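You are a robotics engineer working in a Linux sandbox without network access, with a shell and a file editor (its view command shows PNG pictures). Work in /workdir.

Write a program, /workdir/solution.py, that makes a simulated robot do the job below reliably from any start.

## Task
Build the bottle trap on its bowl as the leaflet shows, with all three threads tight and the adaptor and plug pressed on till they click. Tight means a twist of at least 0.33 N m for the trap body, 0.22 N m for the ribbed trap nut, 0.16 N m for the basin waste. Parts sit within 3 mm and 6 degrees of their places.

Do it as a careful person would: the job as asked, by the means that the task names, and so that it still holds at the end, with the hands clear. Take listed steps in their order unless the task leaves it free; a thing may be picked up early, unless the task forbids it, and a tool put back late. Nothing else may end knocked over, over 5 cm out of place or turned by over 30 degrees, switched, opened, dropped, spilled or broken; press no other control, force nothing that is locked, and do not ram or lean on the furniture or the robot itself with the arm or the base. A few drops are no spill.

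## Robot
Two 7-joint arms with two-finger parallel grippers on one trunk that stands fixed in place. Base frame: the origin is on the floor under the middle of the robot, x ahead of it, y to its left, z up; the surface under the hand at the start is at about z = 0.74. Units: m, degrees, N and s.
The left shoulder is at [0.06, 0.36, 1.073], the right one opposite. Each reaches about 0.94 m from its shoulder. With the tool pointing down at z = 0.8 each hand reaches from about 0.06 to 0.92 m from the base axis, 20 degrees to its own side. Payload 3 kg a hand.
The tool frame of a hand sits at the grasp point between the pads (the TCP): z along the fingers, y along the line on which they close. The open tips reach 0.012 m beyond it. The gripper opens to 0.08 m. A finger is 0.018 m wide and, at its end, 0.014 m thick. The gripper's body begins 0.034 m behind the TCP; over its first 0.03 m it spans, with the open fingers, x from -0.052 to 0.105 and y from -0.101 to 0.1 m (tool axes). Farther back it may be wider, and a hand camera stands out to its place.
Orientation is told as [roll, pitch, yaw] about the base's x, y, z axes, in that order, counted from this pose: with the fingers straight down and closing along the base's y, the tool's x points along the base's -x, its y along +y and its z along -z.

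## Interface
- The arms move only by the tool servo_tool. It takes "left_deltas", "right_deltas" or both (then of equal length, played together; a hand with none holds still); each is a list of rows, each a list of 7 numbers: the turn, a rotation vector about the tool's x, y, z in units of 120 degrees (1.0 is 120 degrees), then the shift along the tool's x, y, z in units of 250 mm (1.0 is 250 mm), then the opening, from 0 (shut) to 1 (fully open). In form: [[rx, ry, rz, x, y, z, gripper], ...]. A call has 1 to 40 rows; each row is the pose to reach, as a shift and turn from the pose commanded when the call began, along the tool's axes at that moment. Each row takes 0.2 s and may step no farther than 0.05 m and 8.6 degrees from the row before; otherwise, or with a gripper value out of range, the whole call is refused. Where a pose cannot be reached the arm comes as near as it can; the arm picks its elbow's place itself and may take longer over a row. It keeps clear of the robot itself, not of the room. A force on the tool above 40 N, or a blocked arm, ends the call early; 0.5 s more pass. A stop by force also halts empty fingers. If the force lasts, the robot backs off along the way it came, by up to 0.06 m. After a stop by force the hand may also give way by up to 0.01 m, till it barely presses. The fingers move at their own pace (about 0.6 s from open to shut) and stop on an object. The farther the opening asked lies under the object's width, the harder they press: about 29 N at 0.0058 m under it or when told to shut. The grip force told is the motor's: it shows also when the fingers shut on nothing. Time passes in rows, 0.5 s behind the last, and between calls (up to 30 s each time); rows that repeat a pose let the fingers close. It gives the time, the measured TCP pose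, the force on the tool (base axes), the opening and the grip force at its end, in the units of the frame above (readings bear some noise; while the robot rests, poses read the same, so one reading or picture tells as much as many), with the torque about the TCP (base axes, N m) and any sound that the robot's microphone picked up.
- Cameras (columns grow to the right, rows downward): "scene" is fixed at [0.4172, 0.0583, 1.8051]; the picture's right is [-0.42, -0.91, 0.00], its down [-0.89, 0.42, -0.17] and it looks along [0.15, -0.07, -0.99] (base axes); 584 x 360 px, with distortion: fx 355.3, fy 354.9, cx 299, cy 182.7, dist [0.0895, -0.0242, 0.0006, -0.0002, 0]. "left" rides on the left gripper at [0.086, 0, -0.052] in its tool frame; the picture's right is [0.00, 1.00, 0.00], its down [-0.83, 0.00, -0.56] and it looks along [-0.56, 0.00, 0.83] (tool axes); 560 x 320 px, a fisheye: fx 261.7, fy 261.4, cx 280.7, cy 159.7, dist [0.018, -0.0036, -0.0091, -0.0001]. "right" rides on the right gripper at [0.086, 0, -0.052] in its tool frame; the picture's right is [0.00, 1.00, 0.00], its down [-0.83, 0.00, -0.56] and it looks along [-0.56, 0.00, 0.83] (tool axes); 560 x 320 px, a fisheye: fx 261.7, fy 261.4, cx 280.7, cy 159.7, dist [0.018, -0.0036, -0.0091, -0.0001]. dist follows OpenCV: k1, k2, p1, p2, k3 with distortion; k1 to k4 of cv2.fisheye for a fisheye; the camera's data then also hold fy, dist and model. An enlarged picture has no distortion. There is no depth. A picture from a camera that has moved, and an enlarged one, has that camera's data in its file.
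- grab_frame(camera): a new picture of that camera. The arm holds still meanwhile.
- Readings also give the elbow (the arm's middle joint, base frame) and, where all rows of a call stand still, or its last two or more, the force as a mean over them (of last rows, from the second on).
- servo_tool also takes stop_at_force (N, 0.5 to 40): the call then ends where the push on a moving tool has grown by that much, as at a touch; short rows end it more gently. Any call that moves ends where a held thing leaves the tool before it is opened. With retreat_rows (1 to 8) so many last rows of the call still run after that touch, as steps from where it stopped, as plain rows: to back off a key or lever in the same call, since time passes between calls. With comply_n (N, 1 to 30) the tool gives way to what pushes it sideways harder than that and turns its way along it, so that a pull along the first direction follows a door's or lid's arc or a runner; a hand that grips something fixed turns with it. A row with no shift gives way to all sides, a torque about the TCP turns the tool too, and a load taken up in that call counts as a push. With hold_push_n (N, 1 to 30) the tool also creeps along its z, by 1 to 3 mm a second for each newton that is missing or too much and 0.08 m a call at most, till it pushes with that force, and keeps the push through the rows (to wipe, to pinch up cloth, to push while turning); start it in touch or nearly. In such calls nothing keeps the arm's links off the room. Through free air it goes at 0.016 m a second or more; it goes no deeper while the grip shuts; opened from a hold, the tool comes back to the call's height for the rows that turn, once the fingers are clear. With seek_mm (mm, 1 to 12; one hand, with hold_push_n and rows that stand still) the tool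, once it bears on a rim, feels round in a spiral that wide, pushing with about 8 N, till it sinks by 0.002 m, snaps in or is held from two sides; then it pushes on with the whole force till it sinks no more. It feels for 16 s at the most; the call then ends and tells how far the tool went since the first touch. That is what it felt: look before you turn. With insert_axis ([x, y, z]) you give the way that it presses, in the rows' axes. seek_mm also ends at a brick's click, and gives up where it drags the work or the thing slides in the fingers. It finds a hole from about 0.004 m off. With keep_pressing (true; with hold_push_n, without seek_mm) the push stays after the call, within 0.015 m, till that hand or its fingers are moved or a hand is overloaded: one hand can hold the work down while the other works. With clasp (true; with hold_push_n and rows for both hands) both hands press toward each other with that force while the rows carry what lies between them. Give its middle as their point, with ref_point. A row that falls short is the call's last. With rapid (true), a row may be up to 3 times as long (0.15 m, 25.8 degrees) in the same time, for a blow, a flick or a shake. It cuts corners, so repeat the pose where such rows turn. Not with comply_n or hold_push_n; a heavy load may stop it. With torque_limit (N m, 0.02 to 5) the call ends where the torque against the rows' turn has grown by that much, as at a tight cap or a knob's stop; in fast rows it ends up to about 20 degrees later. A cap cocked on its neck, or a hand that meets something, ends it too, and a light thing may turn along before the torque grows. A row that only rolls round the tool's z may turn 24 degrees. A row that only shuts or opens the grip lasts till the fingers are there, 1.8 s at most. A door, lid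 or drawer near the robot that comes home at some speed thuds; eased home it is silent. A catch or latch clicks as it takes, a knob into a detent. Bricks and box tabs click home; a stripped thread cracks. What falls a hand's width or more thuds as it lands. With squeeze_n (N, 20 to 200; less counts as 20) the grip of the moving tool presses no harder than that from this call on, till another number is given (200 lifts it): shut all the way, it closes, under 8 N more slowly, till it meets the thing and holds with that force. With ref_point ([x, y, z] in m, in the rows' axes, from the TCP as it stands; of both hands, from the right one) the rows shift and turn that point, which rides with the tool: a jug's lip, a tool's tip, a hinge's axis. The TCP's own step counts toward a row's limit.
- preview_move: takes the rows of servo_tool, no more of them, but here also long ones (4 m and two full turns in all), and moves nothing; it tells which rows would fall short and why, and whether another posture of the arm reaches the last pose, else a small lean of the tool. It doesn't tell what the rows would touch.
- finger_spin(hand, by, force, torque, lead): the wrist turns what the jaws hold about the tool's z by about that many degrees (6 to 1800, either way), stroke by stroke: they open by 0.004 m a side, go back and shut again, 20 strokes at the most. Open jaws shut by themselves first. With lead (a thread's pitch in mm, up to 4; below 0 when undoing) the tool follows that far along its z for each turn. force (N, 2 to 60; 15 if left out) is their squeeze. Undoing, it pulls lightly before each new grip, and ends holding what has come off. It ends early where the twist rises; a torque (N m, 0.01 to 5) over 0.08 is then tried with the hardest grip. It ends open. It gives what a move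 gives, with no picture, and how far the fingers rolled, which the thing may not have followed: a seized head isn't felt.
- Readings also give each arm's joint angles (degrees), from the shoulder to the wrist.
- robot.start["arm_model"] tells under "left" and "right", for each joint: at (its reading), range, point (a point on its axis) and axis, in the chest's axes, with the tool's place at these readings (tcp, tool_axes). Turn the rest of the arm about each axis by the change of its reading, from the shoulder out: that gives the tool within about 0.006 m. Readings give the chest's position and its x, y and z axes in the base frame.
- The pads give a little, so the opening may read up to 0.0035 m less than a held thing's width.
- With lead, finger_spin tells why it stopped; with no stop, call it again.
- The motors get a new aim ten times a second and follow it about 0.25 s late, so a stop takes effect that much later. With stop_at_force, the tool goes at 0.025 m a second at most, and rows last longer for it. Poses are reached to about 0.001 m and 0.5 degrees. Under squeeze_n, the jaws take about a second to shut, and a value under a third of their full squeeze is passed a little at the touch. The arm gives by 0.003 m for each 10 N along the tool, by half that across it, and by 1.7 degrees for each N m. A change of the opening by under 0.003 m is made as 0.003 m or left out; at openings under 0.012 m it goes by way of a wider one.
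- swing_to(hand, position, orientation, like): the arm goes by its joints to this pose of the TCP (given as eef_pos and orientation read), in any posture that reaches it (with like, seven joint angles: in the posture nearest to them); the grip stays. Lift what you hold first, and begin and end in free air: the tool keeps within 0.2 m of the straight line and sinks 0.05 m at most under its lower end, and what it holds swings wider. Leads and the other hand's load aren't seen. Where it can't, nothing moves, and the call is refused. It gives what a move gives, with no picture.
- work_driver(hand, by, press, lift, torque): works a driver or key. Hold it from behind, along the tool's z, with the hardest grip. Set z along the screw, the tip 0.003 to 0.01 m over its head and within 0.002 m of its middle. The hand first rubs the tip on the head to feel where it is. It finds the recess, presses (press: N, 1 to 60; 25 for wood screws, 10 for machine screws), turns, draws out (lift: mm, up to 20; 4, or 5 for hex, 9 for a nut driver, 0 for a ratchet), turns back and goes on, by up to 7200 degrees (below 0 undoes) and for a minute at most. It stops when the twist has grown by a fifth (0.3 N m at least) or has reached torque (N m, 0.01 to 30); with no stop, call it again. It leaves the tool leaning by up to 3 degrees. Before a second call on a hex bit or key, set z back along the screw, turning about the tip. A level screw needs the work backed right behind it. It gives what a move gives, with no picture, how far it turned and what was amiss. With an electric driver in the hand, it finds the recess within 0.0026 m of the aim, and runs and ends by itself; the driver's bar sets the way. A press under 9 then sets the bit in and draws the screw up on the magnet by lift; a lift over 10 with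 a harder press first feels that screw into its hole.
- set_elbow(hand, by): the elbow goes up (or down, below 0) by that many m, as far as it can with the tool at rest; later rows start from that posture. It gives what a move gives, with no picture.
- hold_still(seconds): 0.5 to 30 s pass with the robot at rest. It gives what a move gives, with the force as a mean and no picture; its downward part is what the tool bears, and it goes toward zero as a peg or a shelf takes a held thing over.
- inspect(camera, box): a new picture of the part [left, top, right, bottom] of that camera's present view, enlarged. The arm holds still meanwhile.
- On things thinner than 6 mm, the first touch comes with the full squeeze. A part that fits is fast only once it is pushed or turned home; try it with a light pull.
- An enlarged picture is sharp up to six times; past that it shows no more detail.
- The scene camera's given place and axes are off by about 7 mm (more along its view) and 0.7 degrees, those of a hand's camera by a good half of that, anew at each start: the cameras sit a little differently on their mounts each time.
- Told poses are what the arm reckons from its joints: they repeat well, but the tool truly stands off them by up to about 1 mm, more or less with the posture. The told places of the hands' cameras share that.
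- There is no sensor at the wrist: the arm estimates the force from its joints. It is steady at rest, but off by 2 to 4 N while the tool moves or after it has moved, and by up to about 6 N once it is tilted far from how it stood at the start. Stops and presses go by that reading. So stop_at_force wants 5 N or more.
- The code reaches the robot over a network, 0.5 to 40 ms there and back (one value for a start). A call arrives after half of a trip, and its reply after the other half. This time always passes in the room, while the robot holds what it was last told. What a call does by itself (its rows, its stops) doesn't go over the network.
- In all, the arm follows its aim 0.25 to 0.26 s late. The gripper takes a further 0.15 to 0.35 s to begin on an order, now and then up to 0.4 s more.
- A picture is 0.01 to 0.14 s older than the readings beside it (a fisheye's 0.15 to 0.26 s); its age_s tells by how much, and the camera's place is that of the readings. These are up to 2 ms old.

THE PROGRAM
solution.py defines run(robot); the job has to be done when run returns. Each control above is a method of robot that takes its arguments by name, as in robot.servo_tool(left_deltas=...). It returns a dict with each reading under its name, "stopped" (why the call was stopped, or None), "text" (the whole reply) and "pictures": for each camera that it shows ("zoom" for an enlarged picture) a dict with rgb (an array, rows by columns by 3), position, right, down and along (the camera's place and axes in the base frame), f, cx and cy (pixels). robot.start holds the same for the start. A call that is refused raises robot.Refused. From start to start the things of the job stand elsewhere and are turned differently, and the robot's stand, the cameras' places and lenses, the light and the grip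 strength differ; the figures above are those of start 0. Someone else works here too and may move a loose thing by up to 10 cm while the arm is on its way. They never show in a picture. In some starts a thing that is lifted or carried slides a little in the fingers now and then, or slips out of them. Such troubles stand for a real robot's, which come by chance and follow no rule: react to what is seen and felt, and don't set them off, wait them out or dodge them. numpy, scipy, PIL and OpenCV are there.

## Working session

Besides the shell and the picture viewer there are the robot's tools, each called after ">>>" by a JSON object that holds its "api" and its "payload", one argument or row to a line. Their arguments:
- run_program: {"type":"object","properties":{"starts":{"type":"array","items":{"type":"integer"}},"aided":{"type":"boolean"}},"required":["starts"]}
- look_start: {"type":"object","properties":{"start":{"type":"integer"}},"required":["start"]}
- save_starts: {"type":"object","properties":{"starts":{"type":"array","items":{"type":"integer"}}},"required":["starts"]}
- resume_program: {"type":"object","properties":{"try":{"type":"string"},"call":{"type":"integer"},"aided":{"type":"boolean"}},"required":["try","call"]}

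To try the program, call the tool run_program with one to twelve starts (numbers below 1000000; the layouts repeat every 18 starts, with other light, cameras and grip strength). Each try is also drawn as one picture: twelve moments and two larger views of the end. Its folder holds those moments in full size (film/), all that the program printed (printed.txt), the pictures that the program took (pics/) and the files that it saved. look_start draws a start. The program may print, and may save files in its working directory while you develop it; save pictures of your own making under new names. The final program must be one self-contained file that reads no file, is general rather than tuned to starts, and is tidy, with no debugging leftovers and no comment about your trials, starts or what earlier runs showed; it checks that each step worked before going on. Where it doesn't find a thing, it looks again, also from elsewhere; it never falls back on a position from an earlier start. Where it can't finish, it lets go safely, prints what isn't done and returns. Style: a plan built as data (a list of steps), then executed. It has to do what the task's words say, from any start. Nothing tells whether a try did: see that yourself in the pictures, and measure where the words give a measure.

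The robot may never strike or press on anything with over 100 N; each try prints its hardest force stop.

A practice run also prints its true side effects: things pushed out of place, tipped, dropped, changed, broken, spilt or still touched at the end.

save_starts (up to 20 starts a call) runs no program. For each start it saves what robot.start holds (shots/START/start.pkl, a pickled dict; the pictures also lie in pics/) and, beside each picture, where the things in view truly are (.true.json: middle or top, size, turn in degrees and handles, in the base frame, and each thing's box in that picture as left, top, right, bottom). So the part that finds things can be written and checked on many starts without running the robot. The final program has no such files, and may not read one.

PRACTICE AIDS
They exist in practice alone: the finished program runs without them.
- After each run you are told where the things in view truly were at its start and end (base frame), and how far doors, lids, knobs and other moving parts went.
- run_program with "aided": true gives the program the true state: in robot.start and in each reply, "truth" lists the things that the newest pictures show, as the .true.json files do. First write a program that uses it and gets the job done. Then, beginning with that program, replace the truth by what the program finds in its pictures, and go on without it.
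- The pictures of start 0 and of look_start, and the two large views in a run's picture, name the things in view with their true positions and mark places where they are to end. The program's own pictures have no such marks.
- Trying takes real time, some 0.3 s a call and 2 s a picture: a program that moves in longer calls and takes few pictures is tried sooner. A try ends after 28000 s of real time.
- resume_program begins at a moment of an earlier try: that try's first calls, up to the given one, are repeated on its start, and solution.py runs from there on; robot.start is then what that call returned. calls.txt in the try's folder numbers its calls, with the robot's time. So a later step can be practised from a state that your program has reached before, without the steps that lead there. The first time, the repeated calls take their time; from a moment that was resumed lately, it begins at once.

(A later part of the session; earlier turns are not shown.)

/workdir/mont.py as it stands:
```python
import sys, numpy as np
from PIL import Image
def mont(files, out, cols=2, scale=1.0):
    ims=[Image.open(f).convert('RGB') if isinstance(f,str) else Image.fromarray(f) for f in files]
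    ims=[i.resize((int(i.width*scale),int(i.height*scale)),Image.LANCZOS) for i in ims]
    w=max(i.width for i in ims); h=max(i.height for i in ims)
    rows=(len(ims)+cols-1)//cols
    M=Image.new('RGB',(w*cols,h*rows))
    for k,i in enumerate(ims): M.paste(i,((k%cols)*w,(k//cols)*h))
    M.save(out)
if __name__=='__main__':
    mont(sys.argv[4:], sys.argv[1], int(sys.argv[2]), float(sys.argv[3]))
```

```bash
cd /workdir && cat src/g_plan.py dev/tail.py; ls dev runs
```

```text
# ---------------------------------------------------------------- the plan (heights in mm above the bowl's foot)

@dataclass(frozen=True)
class Survey:
    name = None

    def __str__(self):
        return "find the board and the parts"

    def do(self, fitter):
        fitter.survey()


@dataclass(frozen=True)
class Clear:
    """Move away the loose parts that are within radius of the bowl's axis and reach above height."""
    radius: float
    height: float
    name = None

    def __str__(self):
        return "make room round the bowl"

    def do(self, fitter):
        bench = fitter.bench
        if fitter.carrier():
            fitter.set_down(fitter.carrier(), bench.free_spot(fitter.carrier().pose[:3, 3]))
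        for name in [name for name in PARTS if name not in bench.stack]:
            if name not in bench.poses:
                fitter.search(name)
            points = apply(inverse(bench.board), bench.skin(name)) / MM
            if np.any((length(points[:, :2]) < self.radius) & (points[:, 2] > self.height)):
                spot = bench.free_spot(bench.middle(name))
                fitter.set_down(fitter.fetch(name, spot), spot)


@dataclass(frozen=True)
class Put:
    """Set a part onto another, with its foot at height. A part that isn't round points that many degrees left of ahead."""
    name: str
    onto: str
    height: float
    bearing: float = 0

    def __str__(self):
        return f"put the {PARTS[self.name].title} onto the {PARTS[self.onto].title}"

    def seat(self, bench):
        return bench.seat(self.onto, self.height) @ turn("z", self.bearing)

    def sits(self, bench):
        pose, seat, above = bench.poses[self.name], self.seat(bench), bench.height(self.name) - self.height
        pointing = PARTS[self.name].shape.round or above < -3 or apart(aligned(pose, seat), seat)[1] < 3
        return above < 3.5 and tilt(pose) < 7 and length((pose - seat)[:2, 3]) < 3.5 * MM and pointing

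    def do(self, fitter):
        bench, name, ring = fitter.bench, self.name, PARTS[self.name].wall
        if not fitter.carrier() and bench.on_trap(bench.poses.get(name, bench.hints.get(name)), 0.02 if name in bench.poses else 0.06):
            with suppress(Mishap):
                fitter.examine(fitter.nearest(bench.board[:3, 3]), name, self.seat(bench))
        if not (bench.on_trap(bench.poses.get(name)) and (ring or self.sits(bench))):
            arm = fitter.fetch(name, self.seat(bench))
            fitter.set_down(arm, self.seat(bench), self.onto)
            fitter.examine(arm, name, self.seat(bench))
        if ring and not self.sits(bench):
            fitter.examine(fitter.settle(name, self.seat(bench)), name, self.seat(bench))
        if not self.sits(bench):
            raise Mishap(f"the {PARTS[name].title} does not sit right")
        bench.mount(name)


@dataclass(frozen=True)
class Screw:
    """Turn a part down to height, then take it at band and tighten it to torque (N m) and a margin for the reading.
    The other hand holds the part that is named in against."""
    name: str
    height: float
    torque: float
    band: tuple
    against: str = None

    def __str__(self):
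        return f"screw the {PARTS[self.name].title} tight"

    def do(self, fitter):
        bench, name, part = fitter.bench, self.name, PARTS[self.name]
        if self.against:
            fitter.steady(self.against, (21, 9))
        for margin in (0.15, 0.15, 0.13, 0.11, 0.09):
            arm, grip = fitter.stand_over(name, bench.poses[name], [arm for arm in fitter.arms if not arm.engaged], all_round(part.top))
            fitter.examine(arm, name, bench.poses[name])
            fitter.straddle(arm, name, bench.poses[name], grip)
            snug = "twist" in arm.spin(by=1500, force=15, torque=1.25 * self.torque + 0.02, lead=2.5)["text"]
            arm.rise(0.05)
            fitter.examine(arm, name, bench.poses[name])
            if not snug or bench.height(name) > self.height + 2.5:
                continue
            pose = bench.poses[name]
            grips = all_round(self.band) if part.shape.round else [Grip(self.band, side * pose[:3, 1]) for side in (1, -1)]
            arm, grip = fitter.stand_over(name, pose, [arm], grips)
            fitter.straddle(arm, name, pose, grip)
            fitter.clasp(arm, name, grip)
            tight = fitter.tighten(arm, self.torque + margin)
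            arm.set_jaws(grip.opening)
            arm.rise(HOVER)
            if tight:
                if self.against:
                    fitter.park(arm)
                    fitter.back_off(fitter.other(arm))
                return
        raise Mishap(f"the {part.title} does not get tight")


@dataclass(frozen=True)
class Press:
    """Push a part down to height till it clicks, with the fingertips that many mm apart."""
    name: str
    height: float
    opening: float

    def __str__(self):
        return f"press the {PARTS[self.name].title} on till it clicks"

    def do(self, fitter):
        bench, name = fitter.bench, self.name
        arm, grip = fitter.stand_over(name, bench.poses[name], fitter.arms, all_round(PARTS[name].top))
        fitter.examine(arm, name, bench.poses[name])
        depth = (bench.height(name) - self.height + 22) * MM
        if "snap" in fitter.push(arm, name, bench.poses[name], grip, self.opening * MM, depth, 33)["text"]:
            bench.clicked.add(name)
        fitter.examine(arm, name, bench.poses[name])
        if name not in bench.clicked or bench.height(name) > self.height + 2.5:
            raise Mishap(f"the {PARTS[name].title} did not click home")


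PLAN = [
    Survey(),
    Put("seal", onto="bowl", height=40),
    Put("dip", onto="bowl", height=20),
    Clear(radius=80, height=53),
    Put("body", onto="dip", height=50, bearing=102),
    Screw("body", height=44, torque=0.33, band=(27.6, 48)),
    Put("pipe", onto="body", height=68),
    Put("cone", onto="pipe", height=120),
    Put("slip", onto="pipe", height=125),
    Put("nut", onto="pipe", height=117),
    Screw("nut", height=111, torque=0.22, band=(24.4, 13)),
    Put("adaptor", onto="pipe", height=149),
    Press("adaptor", height=138, opening=36),
    Put("waste", onto="adaptor", height=167),
    Screw("waste", height=160, torque=0.16, band=(29.1, 45), against="adaptor"),
    Put("plug", onto="waste", height=185),
    Press("plug", height=184, opening=0),
]
ATTEMPTS = 6


def run(robot):
    fitter, done, failures = Fitter(robot), [], Counter()
    while len(done) < len(PLAN):
        step = PLAN[len(done)]
        fitter.setbacks = failures[step]
        if failures[step] == ATTEMPTS:
            break
        try:
            step.do(fitter)
            done.append(step)
        except Mishap as mishap:
            print(f"While trying to {step}: {mishap}.")
            failures[step] += 1
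            with suppress(Mishap):
                fitter.recover(mishap)
            while done and done[-1].name and done[-1].name not in fitter.bench.stack:
                done.pop()
    fitter.finish()
    for step in PLAN[len(done):]:
        print(f"Not done: {step}.")
    if len(done) == len(PLAN):
        print("The bottle trap is built.")
# ---------------------------------------------------------------- development only
import json, pickle, time, traceback
np.set_printoptions(suppress=True, linewidth=200, precision=1)
CFG = json.load(open('/workdir/dev/cfg.json'))
TRUE = dict(bowl='trap bowl', seal='bowl seal', dip='dip tube', body='trap body', pipe='inlet pipe', cone='cone seal', slip='slip ring', nut='ribbed trap nut', adaptor='waste adaptor', waste='basin waste', plug='click plug')
DEV = dict(calls=0, truth={}, clock=0, t0=time.time(), pics=0, shots=[])
LOG = None
def log(*a):
    global LOG
    LOG = LOG or open('log.txt', 'w'); print(f"[{DEV['calls']} {DEV['clock']:.0f}s]", *a, file=LOG, flush=True)
def versus(name, pose):
    t = DEV['truth'].get(TRUE[name])
    if t is None: return f"at {apply(pose, PARTS[name].shape.middle) * 1e3} tilt {tilt(pose):.0f}"
    mid = apply(pose, PARTS[name].shape.middle + [0.014 * (name == 'body'), 0, 0])
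    return f"err {(mid - t['centre']) * 1e3} tilt {tilt(pose):.0f}/{t['tilt']} true {np.array(t['centre']) * 1e3} yaw {t['yaw']} ft {t['foot_top_z']}"
_call = Arm.call
def call(self, control, **k):
    DEV['calls'] += 1
    try: r = _call(self, control, **k)
    except Mishap as m:
        DEV['calls'] -= 1; log('REFUSED', m); raise
    DEV['clock'] = r.get('clock', DEV['clock'])
    for t in r.get('truth', []): DEV['truth'][t['name']] = t
    x = ' | '.join(l for l in r['text'].split('\n') if not l.startswith(('left_', 'right_', 'clock', 'chest', 'left joints', 'right joints')))
    x = x.replace("the force on the tool changed by as much as was asked; the commanded pose now lies on the row's line, as far along as the tool got", 'TOUCH')
    s = self.side
    if control not in ('inspect', 'grab_frame'):
        log(f"  . {s[0]} {control[:5]}{len(k.get(s + '_deltas', []))} {self.pose[:3, 3] * 1e3} {np.array(r[s + '_orientation'])} w{self.width * 1e3:.1f} g{r[s + '_gripper_force']:.0f} F{np.array(r[s + '_contact_force'])} Tz{self.twist:.2f} q7 {np.degrees(self.joints[6]):.0f} {x[:260]}")
    if control in ('inspect', 'grab_frame') and CFG.get('keep'):
        d = dict(list(r['pictures'].values())[0]); d['rgb'] = cv2.imencode('.png', d['rgb'])[1]
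        DEV['shots'].append((DEV['calls'], s, d, self.camera.error.copy(), r.get('truth')))
    return r
Arm.call = call
_match = match
def match(shape, guesses, picture, covers, reach, doubt):
    share, pose = _match(shape, guesses, picture, covers, reach, doubt)
    name = next(n for n, p in PARTS.items() if p.shape is shape)
    DEV['pics'] += 1; tag = f"ov{DEV['pics']:03d}_{name}"
    log(f"{tag} share {share:.2f} moved {(pose - guesses[0])[:3, 3] * 1e3} {versus(name, pose)}")
    im = np.ascontiguousarray(picture.rgb[..., ::-1]); pts, _, _, hit = picture.pairs(shape, pose, covers, 0.5 * MM)
    for u, h in zip(picture.pixels(pts), hit): cv2.circle(im, tuple(np.round(u * 8).astype(int).tolist()), 9, (0, 255, 0) if h else (255, 0, 255), -1, cv2.LINE_AA, 3)
    cv2.putText(im, f"{tag} {share:.2f}", (5, 22), 0, 0.7, (0, 255, 255), 2); cv2.imwrite(tag + '.jpg', im)
    if CFG.get('keep'):
        names = {id(p.shape): n for n, p in PARTS.items()}
        DEV['shots'].append((DEV['calls'], 'match', tag, picture.told, picture.camera.error.copy(), guesses[:1], [(names.get(id(c)) or round(c.solids[0].low[1] * 2e3), p) for c, p in covers], len(guesses), len(reach), share, pose, DEV['truth'].get(TRUE[name])))
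    return share, pose
_hunt = hunt
def hunt(part, stances, *a):
    t = time.process_time(); found = _hunt(part, stances, *a); share, pose = (found + [(0, None)])[0]; name = next(n for n, p in PARTS.items() if p is part)
    log(f"hunt {name} x{len(stances)} {share:.2f} {time.process_time() - t:.0f}s", '' if pose is None else versus(name, pose), [round(f[0], 2) for f in found[1:3]])
    return found
_cal = Scout.calibrate
def cal(self, arm):
    _cal(self, arm); log('calibrated', arm.side, arm.camera.error * [1e3, 1e3, 1e3, 57.3, 57.3, 57.3], versus('bowl', self.bench.board), 'leaflet', self.bench.leaflet[:3, 3] * 1e3, (DEV['truth'].get('bottle trap leaflet') or {}).get('centre'))
Scout.calibrate = cal
_choose = Fitter.choose
def choose(self, name, seat):
    c = _choose(self, name, seat); log('choose', name, c and (c[0].side, c[1].lean, c[1].pinch, c[1].across.round(2).tolist())); return c
Fitter.choose = choose
class Stop(Exception): pass
def wrap(cls):
    do = cls.do
    def run_step(self, fitter):
        k = PLAN.index(self)
        if DEV.pop('restore', None):
            fitter.bench.__dict__.update(STATE['bench'])
            for arm, (error, aim, opening) in zip(fitter.arms, STATE['arms']): arm.camera.error = error
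            exec(CFG.get('patch', ''), globals(), dict(fitter=fitter, bench=fitter.bench, step=self))
        if str(self) == CFG.get('stop'): raise Stop
        number = k + DEV.get('first', 0)
        log(f"=== {number} {self} (try {fitter.setbacks}) real {time.time() - DEV['t0']:.0f}s cpu {time.process_time():.0f}s")
        if not fitter.setbacks:
            start = fitter.arms[0].robot.start
            pickle.dump(dict(step=number, calls=DEV['calls'], truth=DEV['truth'], bench=fitter.bench.__dict__, arms=[(a.camera.error, a.aim, a.opening) for a in fitter.arms],
                             start=dict(arm_model=start['arm_model'], pictures={s: {**start['pictures'][s], 'rgb': np.broadcast_to(np.uint8(0), (320, 560, 1))} for s in ('left', 'right')})), open(f'state{number}.pkl', 'wb'))
        try: do(self, fitter)
        except Mishap as m:
            log('MISHAP', m); DEV['mishaps'] = DEV.get('mishaps', 0) + 1
            if DEV['mishaps'] >= CFG.get('mishaps', 99): print('MISHAP', self, m); raise Stop
            raise
        if self.name: log('done:', versus(self.name, fitter.bench.poses[self.name]))
    cls.do = run_step
for cls in (Survey, Clear, Put, Screw, Press): wrap(cls)
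_run = run
def run(robot):
    global STATE
    if robot.start['clock'] > 5:
        CFG.update(CFG['resume'][min(CFG['resume'], key=lambda k: abs(float(k) - robot.start['clock']))])
        STATE = pickle.load(open('/workdir/runs/' + CFG['state'], 'rb')); del PLAN[:STATE['step']]
        robot.start.update(STATE['start']); DEV.update(restore=True, first=STATE['step'], calls=STATE['calls'], truth=STATE['truth'])
    for t in robot.start.get('truth', []): DEV['truth'][t['name']] = t
    try: _run(robot)
    except Stop: print('stopped early')
    except Exception: log(traceback.format_exc()); print(traceback.format_exc()[-900:])
    log(f"END real {time.time() - DEV['t0']:.0f}s cpu {time.process_time():.0f}s")
    if CFG.get('keep'): pickle.dump(DEV['shots'], open('shots.pkl', 'wb'))
dev:
bundle.pkl
bundle.py
cams.pkl
cfg.json
counter
data.py
e1.py
e2.py
env.py
geo0.pkl
geo0.py
geo1.pkl
geo1.py
geo2.py
kin.py
lg.sh
lm.sh
plan18.py
r1.py
r2.py
r3.py
r4.py
r5.py
r6.py
replay.py
src_ctx4
src_ctx5
sub.py
t1.py
t2.py
t3.py
t4.py
t5.py
t6.py
t7.py
t8.py
t_kin.py
tail.py

runs:
002_start1
003_start0
004_start0
005_start0
006_start0
007_start0
008_start0
009_start0
010_start18
011_start36
012_start54
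013_start0
014_start0
014_start18
014_start36
014_start54
015_start0
015_start18
016_start0
017_start0
018_start0
019_start0
020_start0
021_start0
022_start0
023_start0
024_start0
025_start109
025_start111
025_start112
025_start115
025_start116
025_start121
026_start0
027_start0
028_start0
028_start4
029_start3
029_start8
030_start19
030_start20
030_start25
030_start26
031_start19
032_start25
033_start19
034_start25
035_start198
035_start199
035_start201
035_start202
035_start203
035_start204
035_start205
035_start207
035_start208
035_start209
035_start210
035_start211
```

```bash
cd /workdir && cat dev/lg.sh dev/lm.sh; cat dev/replay.py; cat dev/plan18.py; dev/lg.sh 035_start210 1 230 | head -150
```

```text
#!/bin/bash
# lg.sh run [from-step] [width]: log without moves
awk -v s="${2:-0}" '/=== /{on=($4>=s)} on' /workdir/runs/$1/log.txt | grep -v '  \. ' | grep -v '_bowl share.*XX' | sed 's/ true \[.*//' | cut -c1-${3:-170}
#!/bin/bash
# lm.sh run from-call to-call [width]: log with moves
awk -v a=$2 -v b=$3 '{n=substr($1,2)+0} n>=a && n<=b' /workdir/runs/$1/log.txt | sed 's/ true \[.*ft/ ft/; s/stopped in row//; s/ Tz[-0-9.]* q7 [-0-9]*//; s/([a-z]* hand)://; s/  */ /g; s/servo/s/' | cut -c1-${4:-140}
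import sys, glob, json, pickle, time
for f in sorted(glob.glob('/workdir/src/[a-z]_*.py')): exec(compile(open(f).read(), f, 'exec'))
sys.path[:0]=['/workdir']; from mont import mont
np.set_printoptions(suppress=True, linewidth=200, precision=1)
def shots(run):
    S=pickle.load(open(f'/workdir/runs/{run}/shots.pkl','rb')); return [s for s in S if s[1]!='match'], [s for s in S if s[1]=='match']
def picture(s, error=None):
    d=dict(s[2]); d['rgb']=cv2.imdecode(d['rgb'],1); return Picture(d, Camera(s[3].copy() if error is None else error))
def records(run, pick=lambda tag: True):
    P,M=shots(run)
    for _,_,tag,told,error,guesses,covers,reach,doubt,share,pose,t in M:
        if not pick(tag): continue
        s=[s for s in P if np.allclose(s[2]['position'],told[:3,3],atol=1e-6) and np.allclose(s[2]['along'],told[:3,2],atol=1e-6)][-1]
        yield tag, tag.split('_')[1], picture(s,error), guesses, [(PARTS[c].shape if isinstance(c,str) else fingers(c),p) for c,p in covers], reach, doubt, share, pose, t
def err(name,pose,t): return (apply(pose, PARTS[name].shape.middle+[.014*(name=='body'),0,0])-t['centre'])*1e3 if t else None
def draw(pic, shape, pose, covers=(), text='', edges=False):
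    im=pic.rgb.copy()
    if edges: im[pic.distance.min(0)==0]=(0,255,255)
    pts,_,_,hit=pic.pairs(shape,pose,covers,.5*MM)
    for u,h in zip(pic.pixels(pts),hit): cv2.circle(im,tuple(np.round(u*8).astype(int).tolist()),9,(0,255,0) if h else (255,0,255),-1,cv2.LINE_AA,3)
    cv2.putText(im,text,(5,22),0,.7,(255,255,0),2); return im
import sys, glob, json, pickle, time
for f in sorted(glob.glob('/workdir/src/[a-z]_*.py')): exec(compile(open(f).read(), f, 'exec'))
np.set_printoptions(suppress=True, linewidth=200, precision=2)
TRUE = dict(bowl='trap bowl', seal='bowl seal', dip='dip tube', body='trap body', pipe='inlet pipe', cone='cone seal', slip='slip ring', nut='ribbed trap nut', adaptor='waste adaptor', waste='basin waste', plug='click plug')
class Fake:
    def __init__(s, start): s.start = start
def truth(s):
    T={}
    for f in glob.glob(f'/workdir/shots/{s}/pics/*.true.json'):
        d=json.load(open(f))
        if isinstance(d,dict): d=d.get('things',d.get('truth',d))
        for t in d: T[t['name']]=t
    return T
def setup(s, side=1):
    T=truth(s); F=Fitter(Fake(pickle.load(open(f'/workdir/shots/{s}/start.pkl','rb')))); B=F.bench
    B.board=shift(*T['trap bowl']['centre'][:2],.752)
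    L=T.get('bottle trap leaflet'); B.leaflet=shift(L["centre"][0]-.09,L['centre'][1],.74) if L else shift(B.board[0,3]+.17,B.board[1,3],.74)
    for n,tn in TRUE.items():
        S=PARTS[n].shape
        if n in('seal','cone','slip'): B.poses[n]=raised(B.board@PEGS[['seal','cone','slip'].index(n)].place,.009); continue
        t=T[tn]; c=np.array(t['centre'])
        if n=='body': B.poses[n]=shift(*c[:2],.7803)@turn('z',t['yaw'])@turn('x',90*side)@turn('z',-9*side)@shift(-.014,0,-.038)
        elif t['tilt']<3: B.poses[n]=shift(*c[:2],t['foot_top_z'][0])
        else: B.poses[n]=shift(*c)@turn('y',t['tilt']*np.sign(c[0]-B.board[0,3]))@shift(*-S.middle)
    return F
if __name__=='__main__':
  for s in map(int,sys.argv[1:]):
    F=setup(s); B=F.bench; line=f'{s}: '; t0=time.time()
    for st in PLAN:
        if isinstance(st,Clear):
            for n in B.loose():
                p=apply(inverse(B.board),B.skin(n))/MM
                if np.any((length(p[:,:2])<st.radius)&(p[:,2]>st.height)):
                    spot=B.free_spot(B.middle(n)); c=F.choose(n,spot); line+=f'[clear {n} {c and (c[0].side[0],c[1].lean)} {spot[:2,3]-B.board[:2,3]}] '; B.poses[n]=spot
        if isinstance(st,Put):
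            seat=st.seat(B); c=F.choose(st.name,seat)
            if c is None: line+='NONE->'; c=F.choose(st.name,B.free_spot(B.board[:3,3]-[.15,0,0]))
            line+=f"{st.name}:{c[0].side[0]}{c[1].lean or ''} " if c else f'{st.name}:FAIL '
            if st.name=='body':
                F2=setup(s,-1); F2.bench.poses['pipe']=B.poses['pipe']; c=F2.choose('body',seat); line+=f"({c[0].side[0]}{c[1].lean}) " if c else '(FAIL) '
            B.poses[st.name]=seat; B.stack.add(st.name)
        if isinstance(st,(Screw,Press)):
            B.poses[st.name]=B.seat('bowl',st.height)@turn('z',-90)
            F.travel=lambda *a: None
            def ci(arm,name,pose,grip):
                global line; arm.engaged=True; line+=f'hold:{arm.side[0]}{np.degrees(np.arctan2(*grip.on(pose)[1::-1,2])):.0f} '
            F.close_in=ci
            try:
                if isinstance(st,Screw) and st.against: F.steady(st.against,(21,9))
                a,g=F.stand_over(st.name,B.poses[st.name],PARTS[st.name].top,[a for a in F.arms if not a.engaged]); line+=a.side[0].upper()+' '
                if isinstance(st,Screw): F.stand_over(st.name,B.poses[st.name],st.band,[a])
            except Mishap as m: line+=f'<{m}> '
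            for a in F.arms: a.engaged=False
    print(line,'%.0fs'%(time.time()-t0),flush=True)
[48 120s] === 1 put the bowl seal onto the bowl (try 0) real 284s cpu 31s
[48 120s] choose seal ('left', 0, 24.5, [-0.26, 0.97, 0.0])
[51 128s] ov027_seal share 0.92 moved [2.  0.2 1.1] err [ 1.8 -0.5  0.4] tilt 1/0
[59 139s] ov028_seal share 0.88 moved [-0.6 -0.2 -2.2] err [ 1.1 -0.2  1.1] tilt 12/13
[64 150s] MISHAP the bowl seal slipped out of the fingers
[64 150s] === 1 put the bowl seal onto the bowl (try 1) real 342s cpu 33s
[68 158s] hunt seal x1 0.56 0s err [-1.1  2.5 -1.4] tilt 1/16
[68 158s] choose seal ('left', 0, -24.5, [-0.87, 0.5, 0.0])
[71 164s] ov029_seal share 0.69 moved [ 1.8  0.6 -1.2] err [ 0.8  3.  -1. ] tilt 7/16
[76 173s] MISHAP the fingers met something on their way to the bowl seal
[76 173s] === 1 put the bowl seal onto the bowl (try 2) real 386s cpu 36s
[80 183s] hunt seal x1 0.63 0s err [-1.9  2.7 -1.6] tilt 5/16
[80 183s] choose seal ('left', 0, 24.5, [-0.5, 0.87, 0.0])
[83 189s] ov030_seal share 0.61 moved [ 0.2  0.6 -0.3] err [-1.8  3.3 -0. ] tilt 8/16
[91 204s] ov031_seal share 0.76 moved [ 0.7 -1.6  5.4] err [ 1.6 -1.4  0.7] tilt 2/2
[91 204s] ov032_bowl share 0.74 moved [ 0.9 -0.3  0.1] err [ 2.  -1.  -0.4] tilt 0/0
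[97 212s] ov033_seal share 0.79 moved [-1.5 -0.   1.7] err [0.7 0.  0.9] tilt 4/0
[97 212s] done: err [0.7 0.  0.9] tilt 0/0
[97 212s] === 2 put the dip tube onto the bowl (try 0) real 468s cpu 41s
[97 212s] choose dip ('right', 0, 0, [0.5, 0.87, 0.0])
[101 226s] ov034_dip share 0.91 moved [ 1.5 -2.9 -0.1] err [ 0.2 -0.5 -0.3] tilt 0/0
[107 237s] ov035_dip share 0.75 moved [-0.2 -0.5 -0. ] err [ 0.1 -1.1 -0.7] tilt 1/0
[107 237s] ov036_dip share 0.74 moved [-0.3 -0.4  0.1] err [-0.  -0.9 -0.6] tilt 1/0
[107 237s] ov037_bowl share 0.62 moved [-2.4 -0.3 -0.1] err [-0.4 -1.2 -0.6] tilt 0/0
[113 248s] ov038_dip share 0.88 moved [ 0.7  0.6 -0.1] err [ 0.4 -0.7 -0.4] tilt 1/0
[113 248s] done: err [ 0.4 -0.7 -0.4] tilt 0/0
[113 248s] === 3 make room round the bowl (try 0) real 535s cpu 44s
[113 248s] === 4 put the trap body onto the dip tube (try 0) real 535s cpu 44s
[113 248s] choose body ('right', -30, 0, [0.5, -0.87, 0.0])
[116 257s] ov039_body share 0.72 moved [0.7 0.3 0.4] err [ 0.7  0.4 -0.3] tilt 92/91
[122 274s] ov040_body share 0.62 moved [21.  10.3 -1.6] err [ 0.6 -0.4 -1. ] tilt 9/9
[122 274s] ov041_body share 0.07 moved [ 0.1  0.2 -0.1] err [-16.9  -7.6  -0. ] tilt 0/9
[122 274s] ov042_dip share 0.67 moved [ 0.3 -1.2 -0.1] err [ 0.8 -1.8 -0.4] tilt 0/0
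[124 277s] ov043_body share 0.66 moved [-0.1 -0.9  0.5] err [ 0.2 -0.8 -0.4] tilt 1/1
[124 277s] ov044_body share 0.64 moved [-0.1 -0.4 -0.1] err [ 0.8 -0.4 -1. ] tilt 0/1
[124 277s] ov045_dip share 0.56 moved [-0.1  0.1 -0. ] err [ 0.9 -1.6 -0.4] tilt 0/0
[130 287s] ov046_body share 0.78 moved [-0.3  0.8 -1.2] err [ 0.1 -0.2 -1.2] tilt 0/0
[130 287s] done: err [ 0.1 -0.2 -1.2] tilt 0/0
[130 287s] === 5 screw the trap body tight (try 0) real 618s cpu 49s
[133 293s] ov047_body share 0.79 moved [-0.7 -0.2  0.2] err [-0.2 -0.4 -1. ] tilt 0/0
[140 388s] ov048_body share 0.76 moved [-0.3  0.9 -6. ] err [ 0.4 -0.4 -1.1] tilt 0/0
[152 408s] done: err [ 1.4 -0.4 -1. ] tilt 0/0
[152 408s] === 6 put the inlet pipe onto the trap body (try 0) real 904s cpu 52s
[152 408s] choose pipe ('left', 0, 0, [-0.71, 0.71, 0.0])
[156 422s] ov049_pipe share 0.93 moved [-0.1 -0.2  0.6] err [ 1.5 -0.2  0.1] tilt 0/0
[162 433s] ov050_pipe share 0.67 moved [0.1 0.3 1.6] err [1.3 0.3 0.9] tilt 1/1
[162 433s] ov051_pipe share 0.48 moved [0.3 0.3 0.1] err [ 1.   0.2 -0.6] tilt 1/1
[162 433s] ov052_body share 0.49 moved [ 0.6 -0.2  0. ] err [ 2.  -0.6 -1. ] tilt 1/0
[168 445s] ov053_pipe share 0.85 moved [-0.8  0.3  0.9] err [ 1.2 -0.   0.4] tilt 1/0
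[168 445s] done: err [ 1.2 -0.   0.4] tilt 0/0
[168 445s] === 7 put the cone seal onto the inlet pipe (try 0) real 984s cpu 56s
[168 445s] choose cone ('left', 0, 16.6, [-0.5, 0.87, 0.0])
[171 451s] ov054_cone share 0.95 moved [ 2.7 -0.3  0.3] err [ 1.4 -0.4  0.8] tilt 0/0
[177 461s] MISHAP the cone seal slipped out of the fingers
[177 461s] === 7 put the cone seal onto the inlet pipe (try 1) real 1014s cpu 58s
[182 477s] hunt cone x1 0.88 0s err [ 0.1  0.1 -0.5] tilt 2/0
[182 477s] choose cone ('right', 0, -16.6, [-0.87, 0.5, 0.0])
[185 482s] ov055_cone share 0.90 moved [ 0.1 -0.2 -1.3] err [ 0.2 -0.2 -0.7] tilt 0/0
[193 496s] ov056_cone share 0.77 moved [ 0.4 -0.  -0.7] err [ 0.4 -0.3 -0.5] tilt 1/0
[193 496s] ov057_pipe share 0.70 moved [-0.3 -1.  -0.1] err [ 0.8 -1.   0.4] tilt 0/0
[199 507s] ov058_cone share 0.90 moved [-0.3  1.1 -0.8] err [ 0.5 -0.9 -0.3] tilt 2/0
[199 507s] done: err [ 0.5 -0.9 -0.3] tilt 0/0
[199 507s] === 8 put the slip ring onto the inlet pipe (try 0) real 1090s cpu 62s
[199 507s] choose slip ('left', 0, 0, [-0.5, 0.87, 0.0])
[203 520s] ov059_slip share 0.94 moved [ 1.4 -0.9  0.3] err [ 1.8 -0.2  0.1] tilt 1/0
[208 531s] MISHAP the slip ring slipped out of the fingers
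[208 531s] === 8 put the slip ring onto the inlet pipe (try 1) real 1123s cpu 64s
[212 539s] hunt slip x1 0.55 0s err [ 0.8  0.1 -0.7] tilt 13/158
[214 542s] ov060_slip share 0.67 moved [ 1.3 -0.   0.9] err [2.3 0.2 0.2] tilt 19/158
[214 542s] choose slip ('left', 0, -16.6, [0.87, 0.5, 0.0])
[217 549s] ov061_slip share 0.94 moved [-1.5 -0.9  0.4] err [ 0.9 -0.7  0.6] tilt 22/158
[225 564s] ov062_slip share 0.85 moved [1.3 0.9 3.4] err [ 1.2 -0.4  0.5] tilt 8/172
[225 564s] ov063_pipe share 0.72 moved [0.8 0.5 0. ] err [ 1.7 -0.4  0.4] tilt 0/0
[231 572s] ov064_slip share 0.86 moved [-0.9 -0.1  0.5] err [ 0.9 -0.6  1.3] tilt 1/180
[231 572s] done: err [ 0.9 -0.6  1.3] tilt 0/180
[231 572s] === 9 put the trap nut onto the inlet pipe (try 0) real 1207s cpu 68s
[231 572s] choose nut ('left', -30, 0, [0.26, 0.97, 0.0])
[234 578s] ov065_nut share 0.75 moved [-0.6 -0.3  0.6] err [ 1.  -0.9  1. ] tilt 21/22
[240 590s] ov066_nut share 0.81 moved [ 1.5  0.1 -0.5] err [ 0.8 -0.6  1.2] tilt 1/2
[240 590s] ov067_nut share 0.68 moved [-0.  -0.1 -0.4] err [-0.7 -0.7  1.3] tilt 1/2
[240 590s] ov068_pipe share 0.66 moved [ 0.7 -0.   0.1] err [ 2.6 -0.3  0.5] tilt 0/0
[252 608s] MISHAP the trap nut caught on its way down
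[252 608s] === 9 put the trap nut onto the inlet pipe (try 1) real 1304s cpu 70s
[254 610s] ov069_nut share 0.79 moved [ 0.6 -0.1  0.2] err [ 0.9 -0.7  1.7] tilt 0/1
[254 610s] ov070_nut share 0.78 moved [-0.  -0.1  0.2] err [ 0.3 -0.7  1.7] tilt 0/1
[254 610s] ov071_pipe share 0.60 moved [ 0.4 -0.7  0.1] err [ 3.1 -0.8  0.5] tilt 0/0
[266 627s] MISHAP the trap nut caught on its way down
[266 627s] === 9 put the trap nut onto the inlet pipe (try 2) real 1371s cpu 71s
[268 629s] ov072_nut share 0.79 moved [ 0.2  0.3 -0.1] err [ 0.5 -0.6  1.7] tilt 0/1
[268 629s] ov073_nut share 0.77 moved [ 0.   0.2 -0.1] err [ 0.3 -0.7  1.7] tilt 0/1
[268 629s] ov074_pipe share 0.62 moved [-0.2  0.   0.1] err [ 3.1 -0.8  0.5] tilt 0/0
[280 646s] MISHAP the trap nut caught on its way down
[280 646s] END real 1444s cpu 72s
```

```bash
cd /workdir && python3 mont.py view/a.png 3 0.8 runs/035_start210/ov066_nut.jpg runs/035_start210/ov067_nut.jpg runs/035_start210/ov068_pipe.jpg runs/035_start210/ov071_pipe.jpg runs/035_start210/ov063_pipe.jpg runs/035_start210/ov053_pipe.jpg; dev/lm.sh 035_start210 236 254; grep -h 'calibrated' runs/035_*/log.txt | cut -c1-110
```

```text
[236 583s] . l s19 [811. 120.6 768.2] [ -5.3 -9.7 -12.3] w64.9 g0 F[1.6 1.7 0.5] stops so far: 1, the hardest at 40 N
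[237 585s] . l s3 [811. 120.7 768.1] [ -5.3 -9.7 -12.3] w48.3 g32 F[1.4 1. 0. ] stops so far: 1, the hardest at 40 N
[238 586s] . l s4 [810.6 120.7 797.9] [ -5.3 -9.6 -12.3] w48.3 g33 F[ 0.9 -0.1 -0.6] stops so far: 1, the hardest at 40 N
[239 590s] . l s17 [683.7 -1. 965.9] [ 0.3 -30. 16. ] w47.6 g31 F[-0.1 1.1 -2.7] stops so far: 1, the hardest at 40 N
[240 590s] ov066_nut share 0.81 moved [ 1.5 0.1 -0.5] err [ 0.8 -0.6 1.2] tilt 1/2 ft [0.943, 0.966]
[240 590s] ov067_nut share 0.68 moved [-0. -0.1 -0.4] err [-0.7 -0.7 1.3] tilt 1/2 ft [0.943, 0.966]
[240 590s] ov068_pipe share 0.66 moved [ 0.7 -0. 0.1] err [ 2.6 -0.3 0.5] tilt 0/0 ft [0.82, 0.908]
[241 592s] . l s3 [683. -0.6 936.3] [ 0.4 -30.9 15.9] w47.6 g31 F[-0.4 2.6 -1.1] stops so far: 1, the hardest at 40 N
[242 595s] . l s21 [683.3 -1.1 912.1] [ 0.4 -30.8 15.9] w47.6 g31 F[-1.6 -0.2 -0.6] stops so far: 1, the hardest at 40 N | 11 TOUCH
[243 596s] . l s13 [683.3 -1.3 912.2] [ 0.4 -30.8 15.9] w47.6 g31 F[-1.3 -0.2 -0.2] stops so far: 1, the hardest at 40 N | 3 TOUCH
[244 597s] . l s4 [681.3 -1.4 915.9] [ 0.4 -30.9 15.9] w47.6 g31 F[-0.2 1.4 -3.1] stops so far: 1, the hardest at 40 N
[245 599s] . l s15 [681.4 -1.2 910.8] [ 0.4 -30.8 15.9] w47.6 g31 F[-1.8 0.2 -3.5] stops so far: 1, the hardest at 40 N | 4 TOUCH
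[246 600s] . l s4 [684.4 -0.2 914.2] [ 0.4 -30.9 15.9] w47.6 g31 F[-1.1 -0.5 -2.4] stops so far: 1, the hardest at 40 N
[247 601s] . l s14 [684.5 -0.8 912. ] [ 0.4 -30.8 15.9] w47.6 g31 F[-1.8 1.7 -1.6] stops so far: 1, the hardest at 40 N | 4 TOUCH
[248 602s] . l s4 [683.5 -2.4 915.9] [ 0.4 -30.9 15.9] w47.6 g31 F[-1.4 0.9 -1.7] stops so far: 1, the hardest at 40 N
[249 604s] . l s15 [684. -2.5 912.1] [ 0.4 -30.9 15.9] w47.6 g31 F[-0.5 0.2 -1.5] stops so far: 1, the hardest at 40 N | 5 TOUCH
[250 605s] . l s4 [682.6 0.7 916.1] [ 0.4 -30.9 15.9] w47.6 g31 F[-0.7 0.2 -2.9] stops so far: 1, the hardest at 40 N
[251 607s] . l s15 [682.7 0. 912.1] [ 0.4 -30.8 15.9] w47.6 g31 F[-0.7 1.2 -2. ] stops so far: 1, the hardest at 40 N | 4 TOUCH
[252 608s] . l s4 [682.2 1.1 941.6] [ 0.4 -30.8 15.9] w47.6 g31 F[ 0.4 0. -2.1] stops so far: 1, the hardest at 40 N
[252 608s] MISHAP the trap nut caught on its way down
[252 608s] === 9 put the trap nut onto the inlet pipe (try 1) real 1304s cpu 70s
[253 610s] . l s5 [683. -0.1 966.2] [ 0.4 -30.9 15.9] w47.6 g31 F[-1.7 0.9 -2.7] stops so far: 1, the hardest at 40 N
[254 610s] ov069_nut share 0.79 moved [ 0.6 -0.1 0.2] err [ 0.9 -0.7 1.7] tilt 0/1 ft [0.944, 0.966]
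[254 610s] ov070_nut share 0.78 moved [-0. -0.1 0.2] err [ 0.3 -0.7 1.7] tilt 0/1 ft [0.944, 0.966]
[254 610s] ov071_pipe share 0.60 moved [ 0.4 -0.7 0.1] err [ 3.1 -0.8 0.5] tilt 0/0 ft [0.82, 0.908]
[17 30s] calibrated right [-0.1 -2.9  5.4  0.1  0.3 -0. ] err [ 0.1  0.  -0.5] tilt 0/0 true [683.   0. 778.] 
[30 61s] calibrated left [ 3.2  0.6 -5.1 -0.3 -0.1 -0.3] err [-0.4 -0.5 -0.5] tilt 0/0 true [683.   0. 778.] y
[17 29s] calibrated right [ 1.8  2.3  2.9 -0.4  0.   0.1] err [-0.4  0.1 -0.5] tilt 0/0 true [633. -50. 778.] 
[30 59s] calibrated left [-0.7  0.7 -4.6 -0.2  0.4  0.2] err [ 0.8 -0.4 -0.5] tilt 0/0 true [633. -50. 778.] y
[17 33s] calibrated right [ 0.8 -0.7  1.1  0.  -0.2 -0. ] err [-0.2  0.6 -0.5] tilt 0/0 true [533.   0. 778.] 
[30 69s] calibrated left [-1.4 -2.   0.5 -0.1 -0.4 -0.5] err [ 0.2 -0.1 -0.5] tilt 0/0 true [533.   0. 778.] y
[17 37s] calibrated right [ 0.1  1.3 -8.6 -0.3 -0.3  0. ] err [ 0.1 -0.7 -0.5] tilt 0/0 true [533. -50. 778.] 
[31 74s] calibrated left [ 3.  -2.   2.1  0.3 -0.2 -0. ] err [ 0.5 -0.1 -0.5] tilt 0/0 true [533. -50. 778.] y
[17 30s] calibrated right [ 1.   0.1 -9.4 -0.3  0.2  0.1] err [-0.4 -0.1 -0.5] tilt 0/0 true [683. -50. 778.] 
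[30 60s] calibrated left [ 3.1 -5.3 -6.8 -0.1  0.3  0.1] err [-0.5 -0.5 -0.5] tilt 0/0 true [683. -50. 778.] y
[17 31s] calibrated right [ 0.9  2.3  0.3 -0.  -0.4 -0.1] err [ 0.   0.  -0.5] tilt 0/0 true [583.   0. 778.] 
[30 62s] calibrated left [-1.  -2.4 -0.7  0.6 -0.3  0.1] err [-0.1 -0.6 -0.5] tilt 0/0 true [583.   0. 778.] y
[17 30s] calibrated right [ 0.8 -0.   2.8  0.5 -0.3 -0.1] err [ 0.3  0.4 -0.5] tilt 0/0 true [733.   0. 778.] 
[30 61s] calibrated left [ 3.3 -1.7 11.2  0.6  0.2 -0.3] err [-0.1 -0.6 -0.5] tilt 0/0 true [733.   0. 778.] y
[17 32s] calibrated right [ -2.3   2.2 -12.1  -0.3  -0.1   0.1] err [-0.1 -0.4 -0.5] tilt 0/0 true [583. -50. 
[30 66s] calibrated left [ 0.2 -4.2  0.1  0.2  0.2  0.3] err [ 0.3  0.3 -0.5] tilt 0/0 true [583. -50. 778.] y
[17 30s] calibrated right [-0.6 -2.   0.   0.1 -0.2 -0. ] err [-0.7  0.3 -0.5] tilt 0/0 true [ 633. -100.  778
[30 60s] calibrated left [ 2.2  0.4 -3.   0.  -0.3 -0.2] err [ 0.2 -0.  -0.5] tilt 0/0 true [ 633. -100.  778.
[17 30s] calibrated right [ 1.3  4.9 -5.   0.1 -0.3 -0.1] err [-0.8  0.6 -0.5] tilt 0/0 true [ 683. -100.  778
[30 60s] calibrated left [-1.1  3.1  9.8 -0.1 -0.3 -0. ] err [ 0.2 -0.3 -0.5] tilt 0/0 true [ 683. -100.  778.
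[17 30s] calibrated right [ 2.  -2.4  4.6 -0.1  0.5 -0.5] err [ 0.4 -0.4 -0.5] tilt 0/0 true [683.   0. 778.] 
[30 60s] calibrated left [-1.  -2.7 -4.6  0.2  0.5  0.3] err [ 1.  -0.7 -0.5] tilt 0/0 true [683.   0. 778.] y
[17 30s] calibrated right [-1.1 -1.9  2.7 -0.3  0.3 -0.4] err [ 0.1  0.5 -0.5] tilt 0/0 true [ 533. -100.  778
[30 64s] calibrated left [ 4.8  0.1  9.2 -0.6  0.2 -0. ] err [ 0.4  0.  -0.5] tilt 0/0 true [ 533. -100.  778.
```

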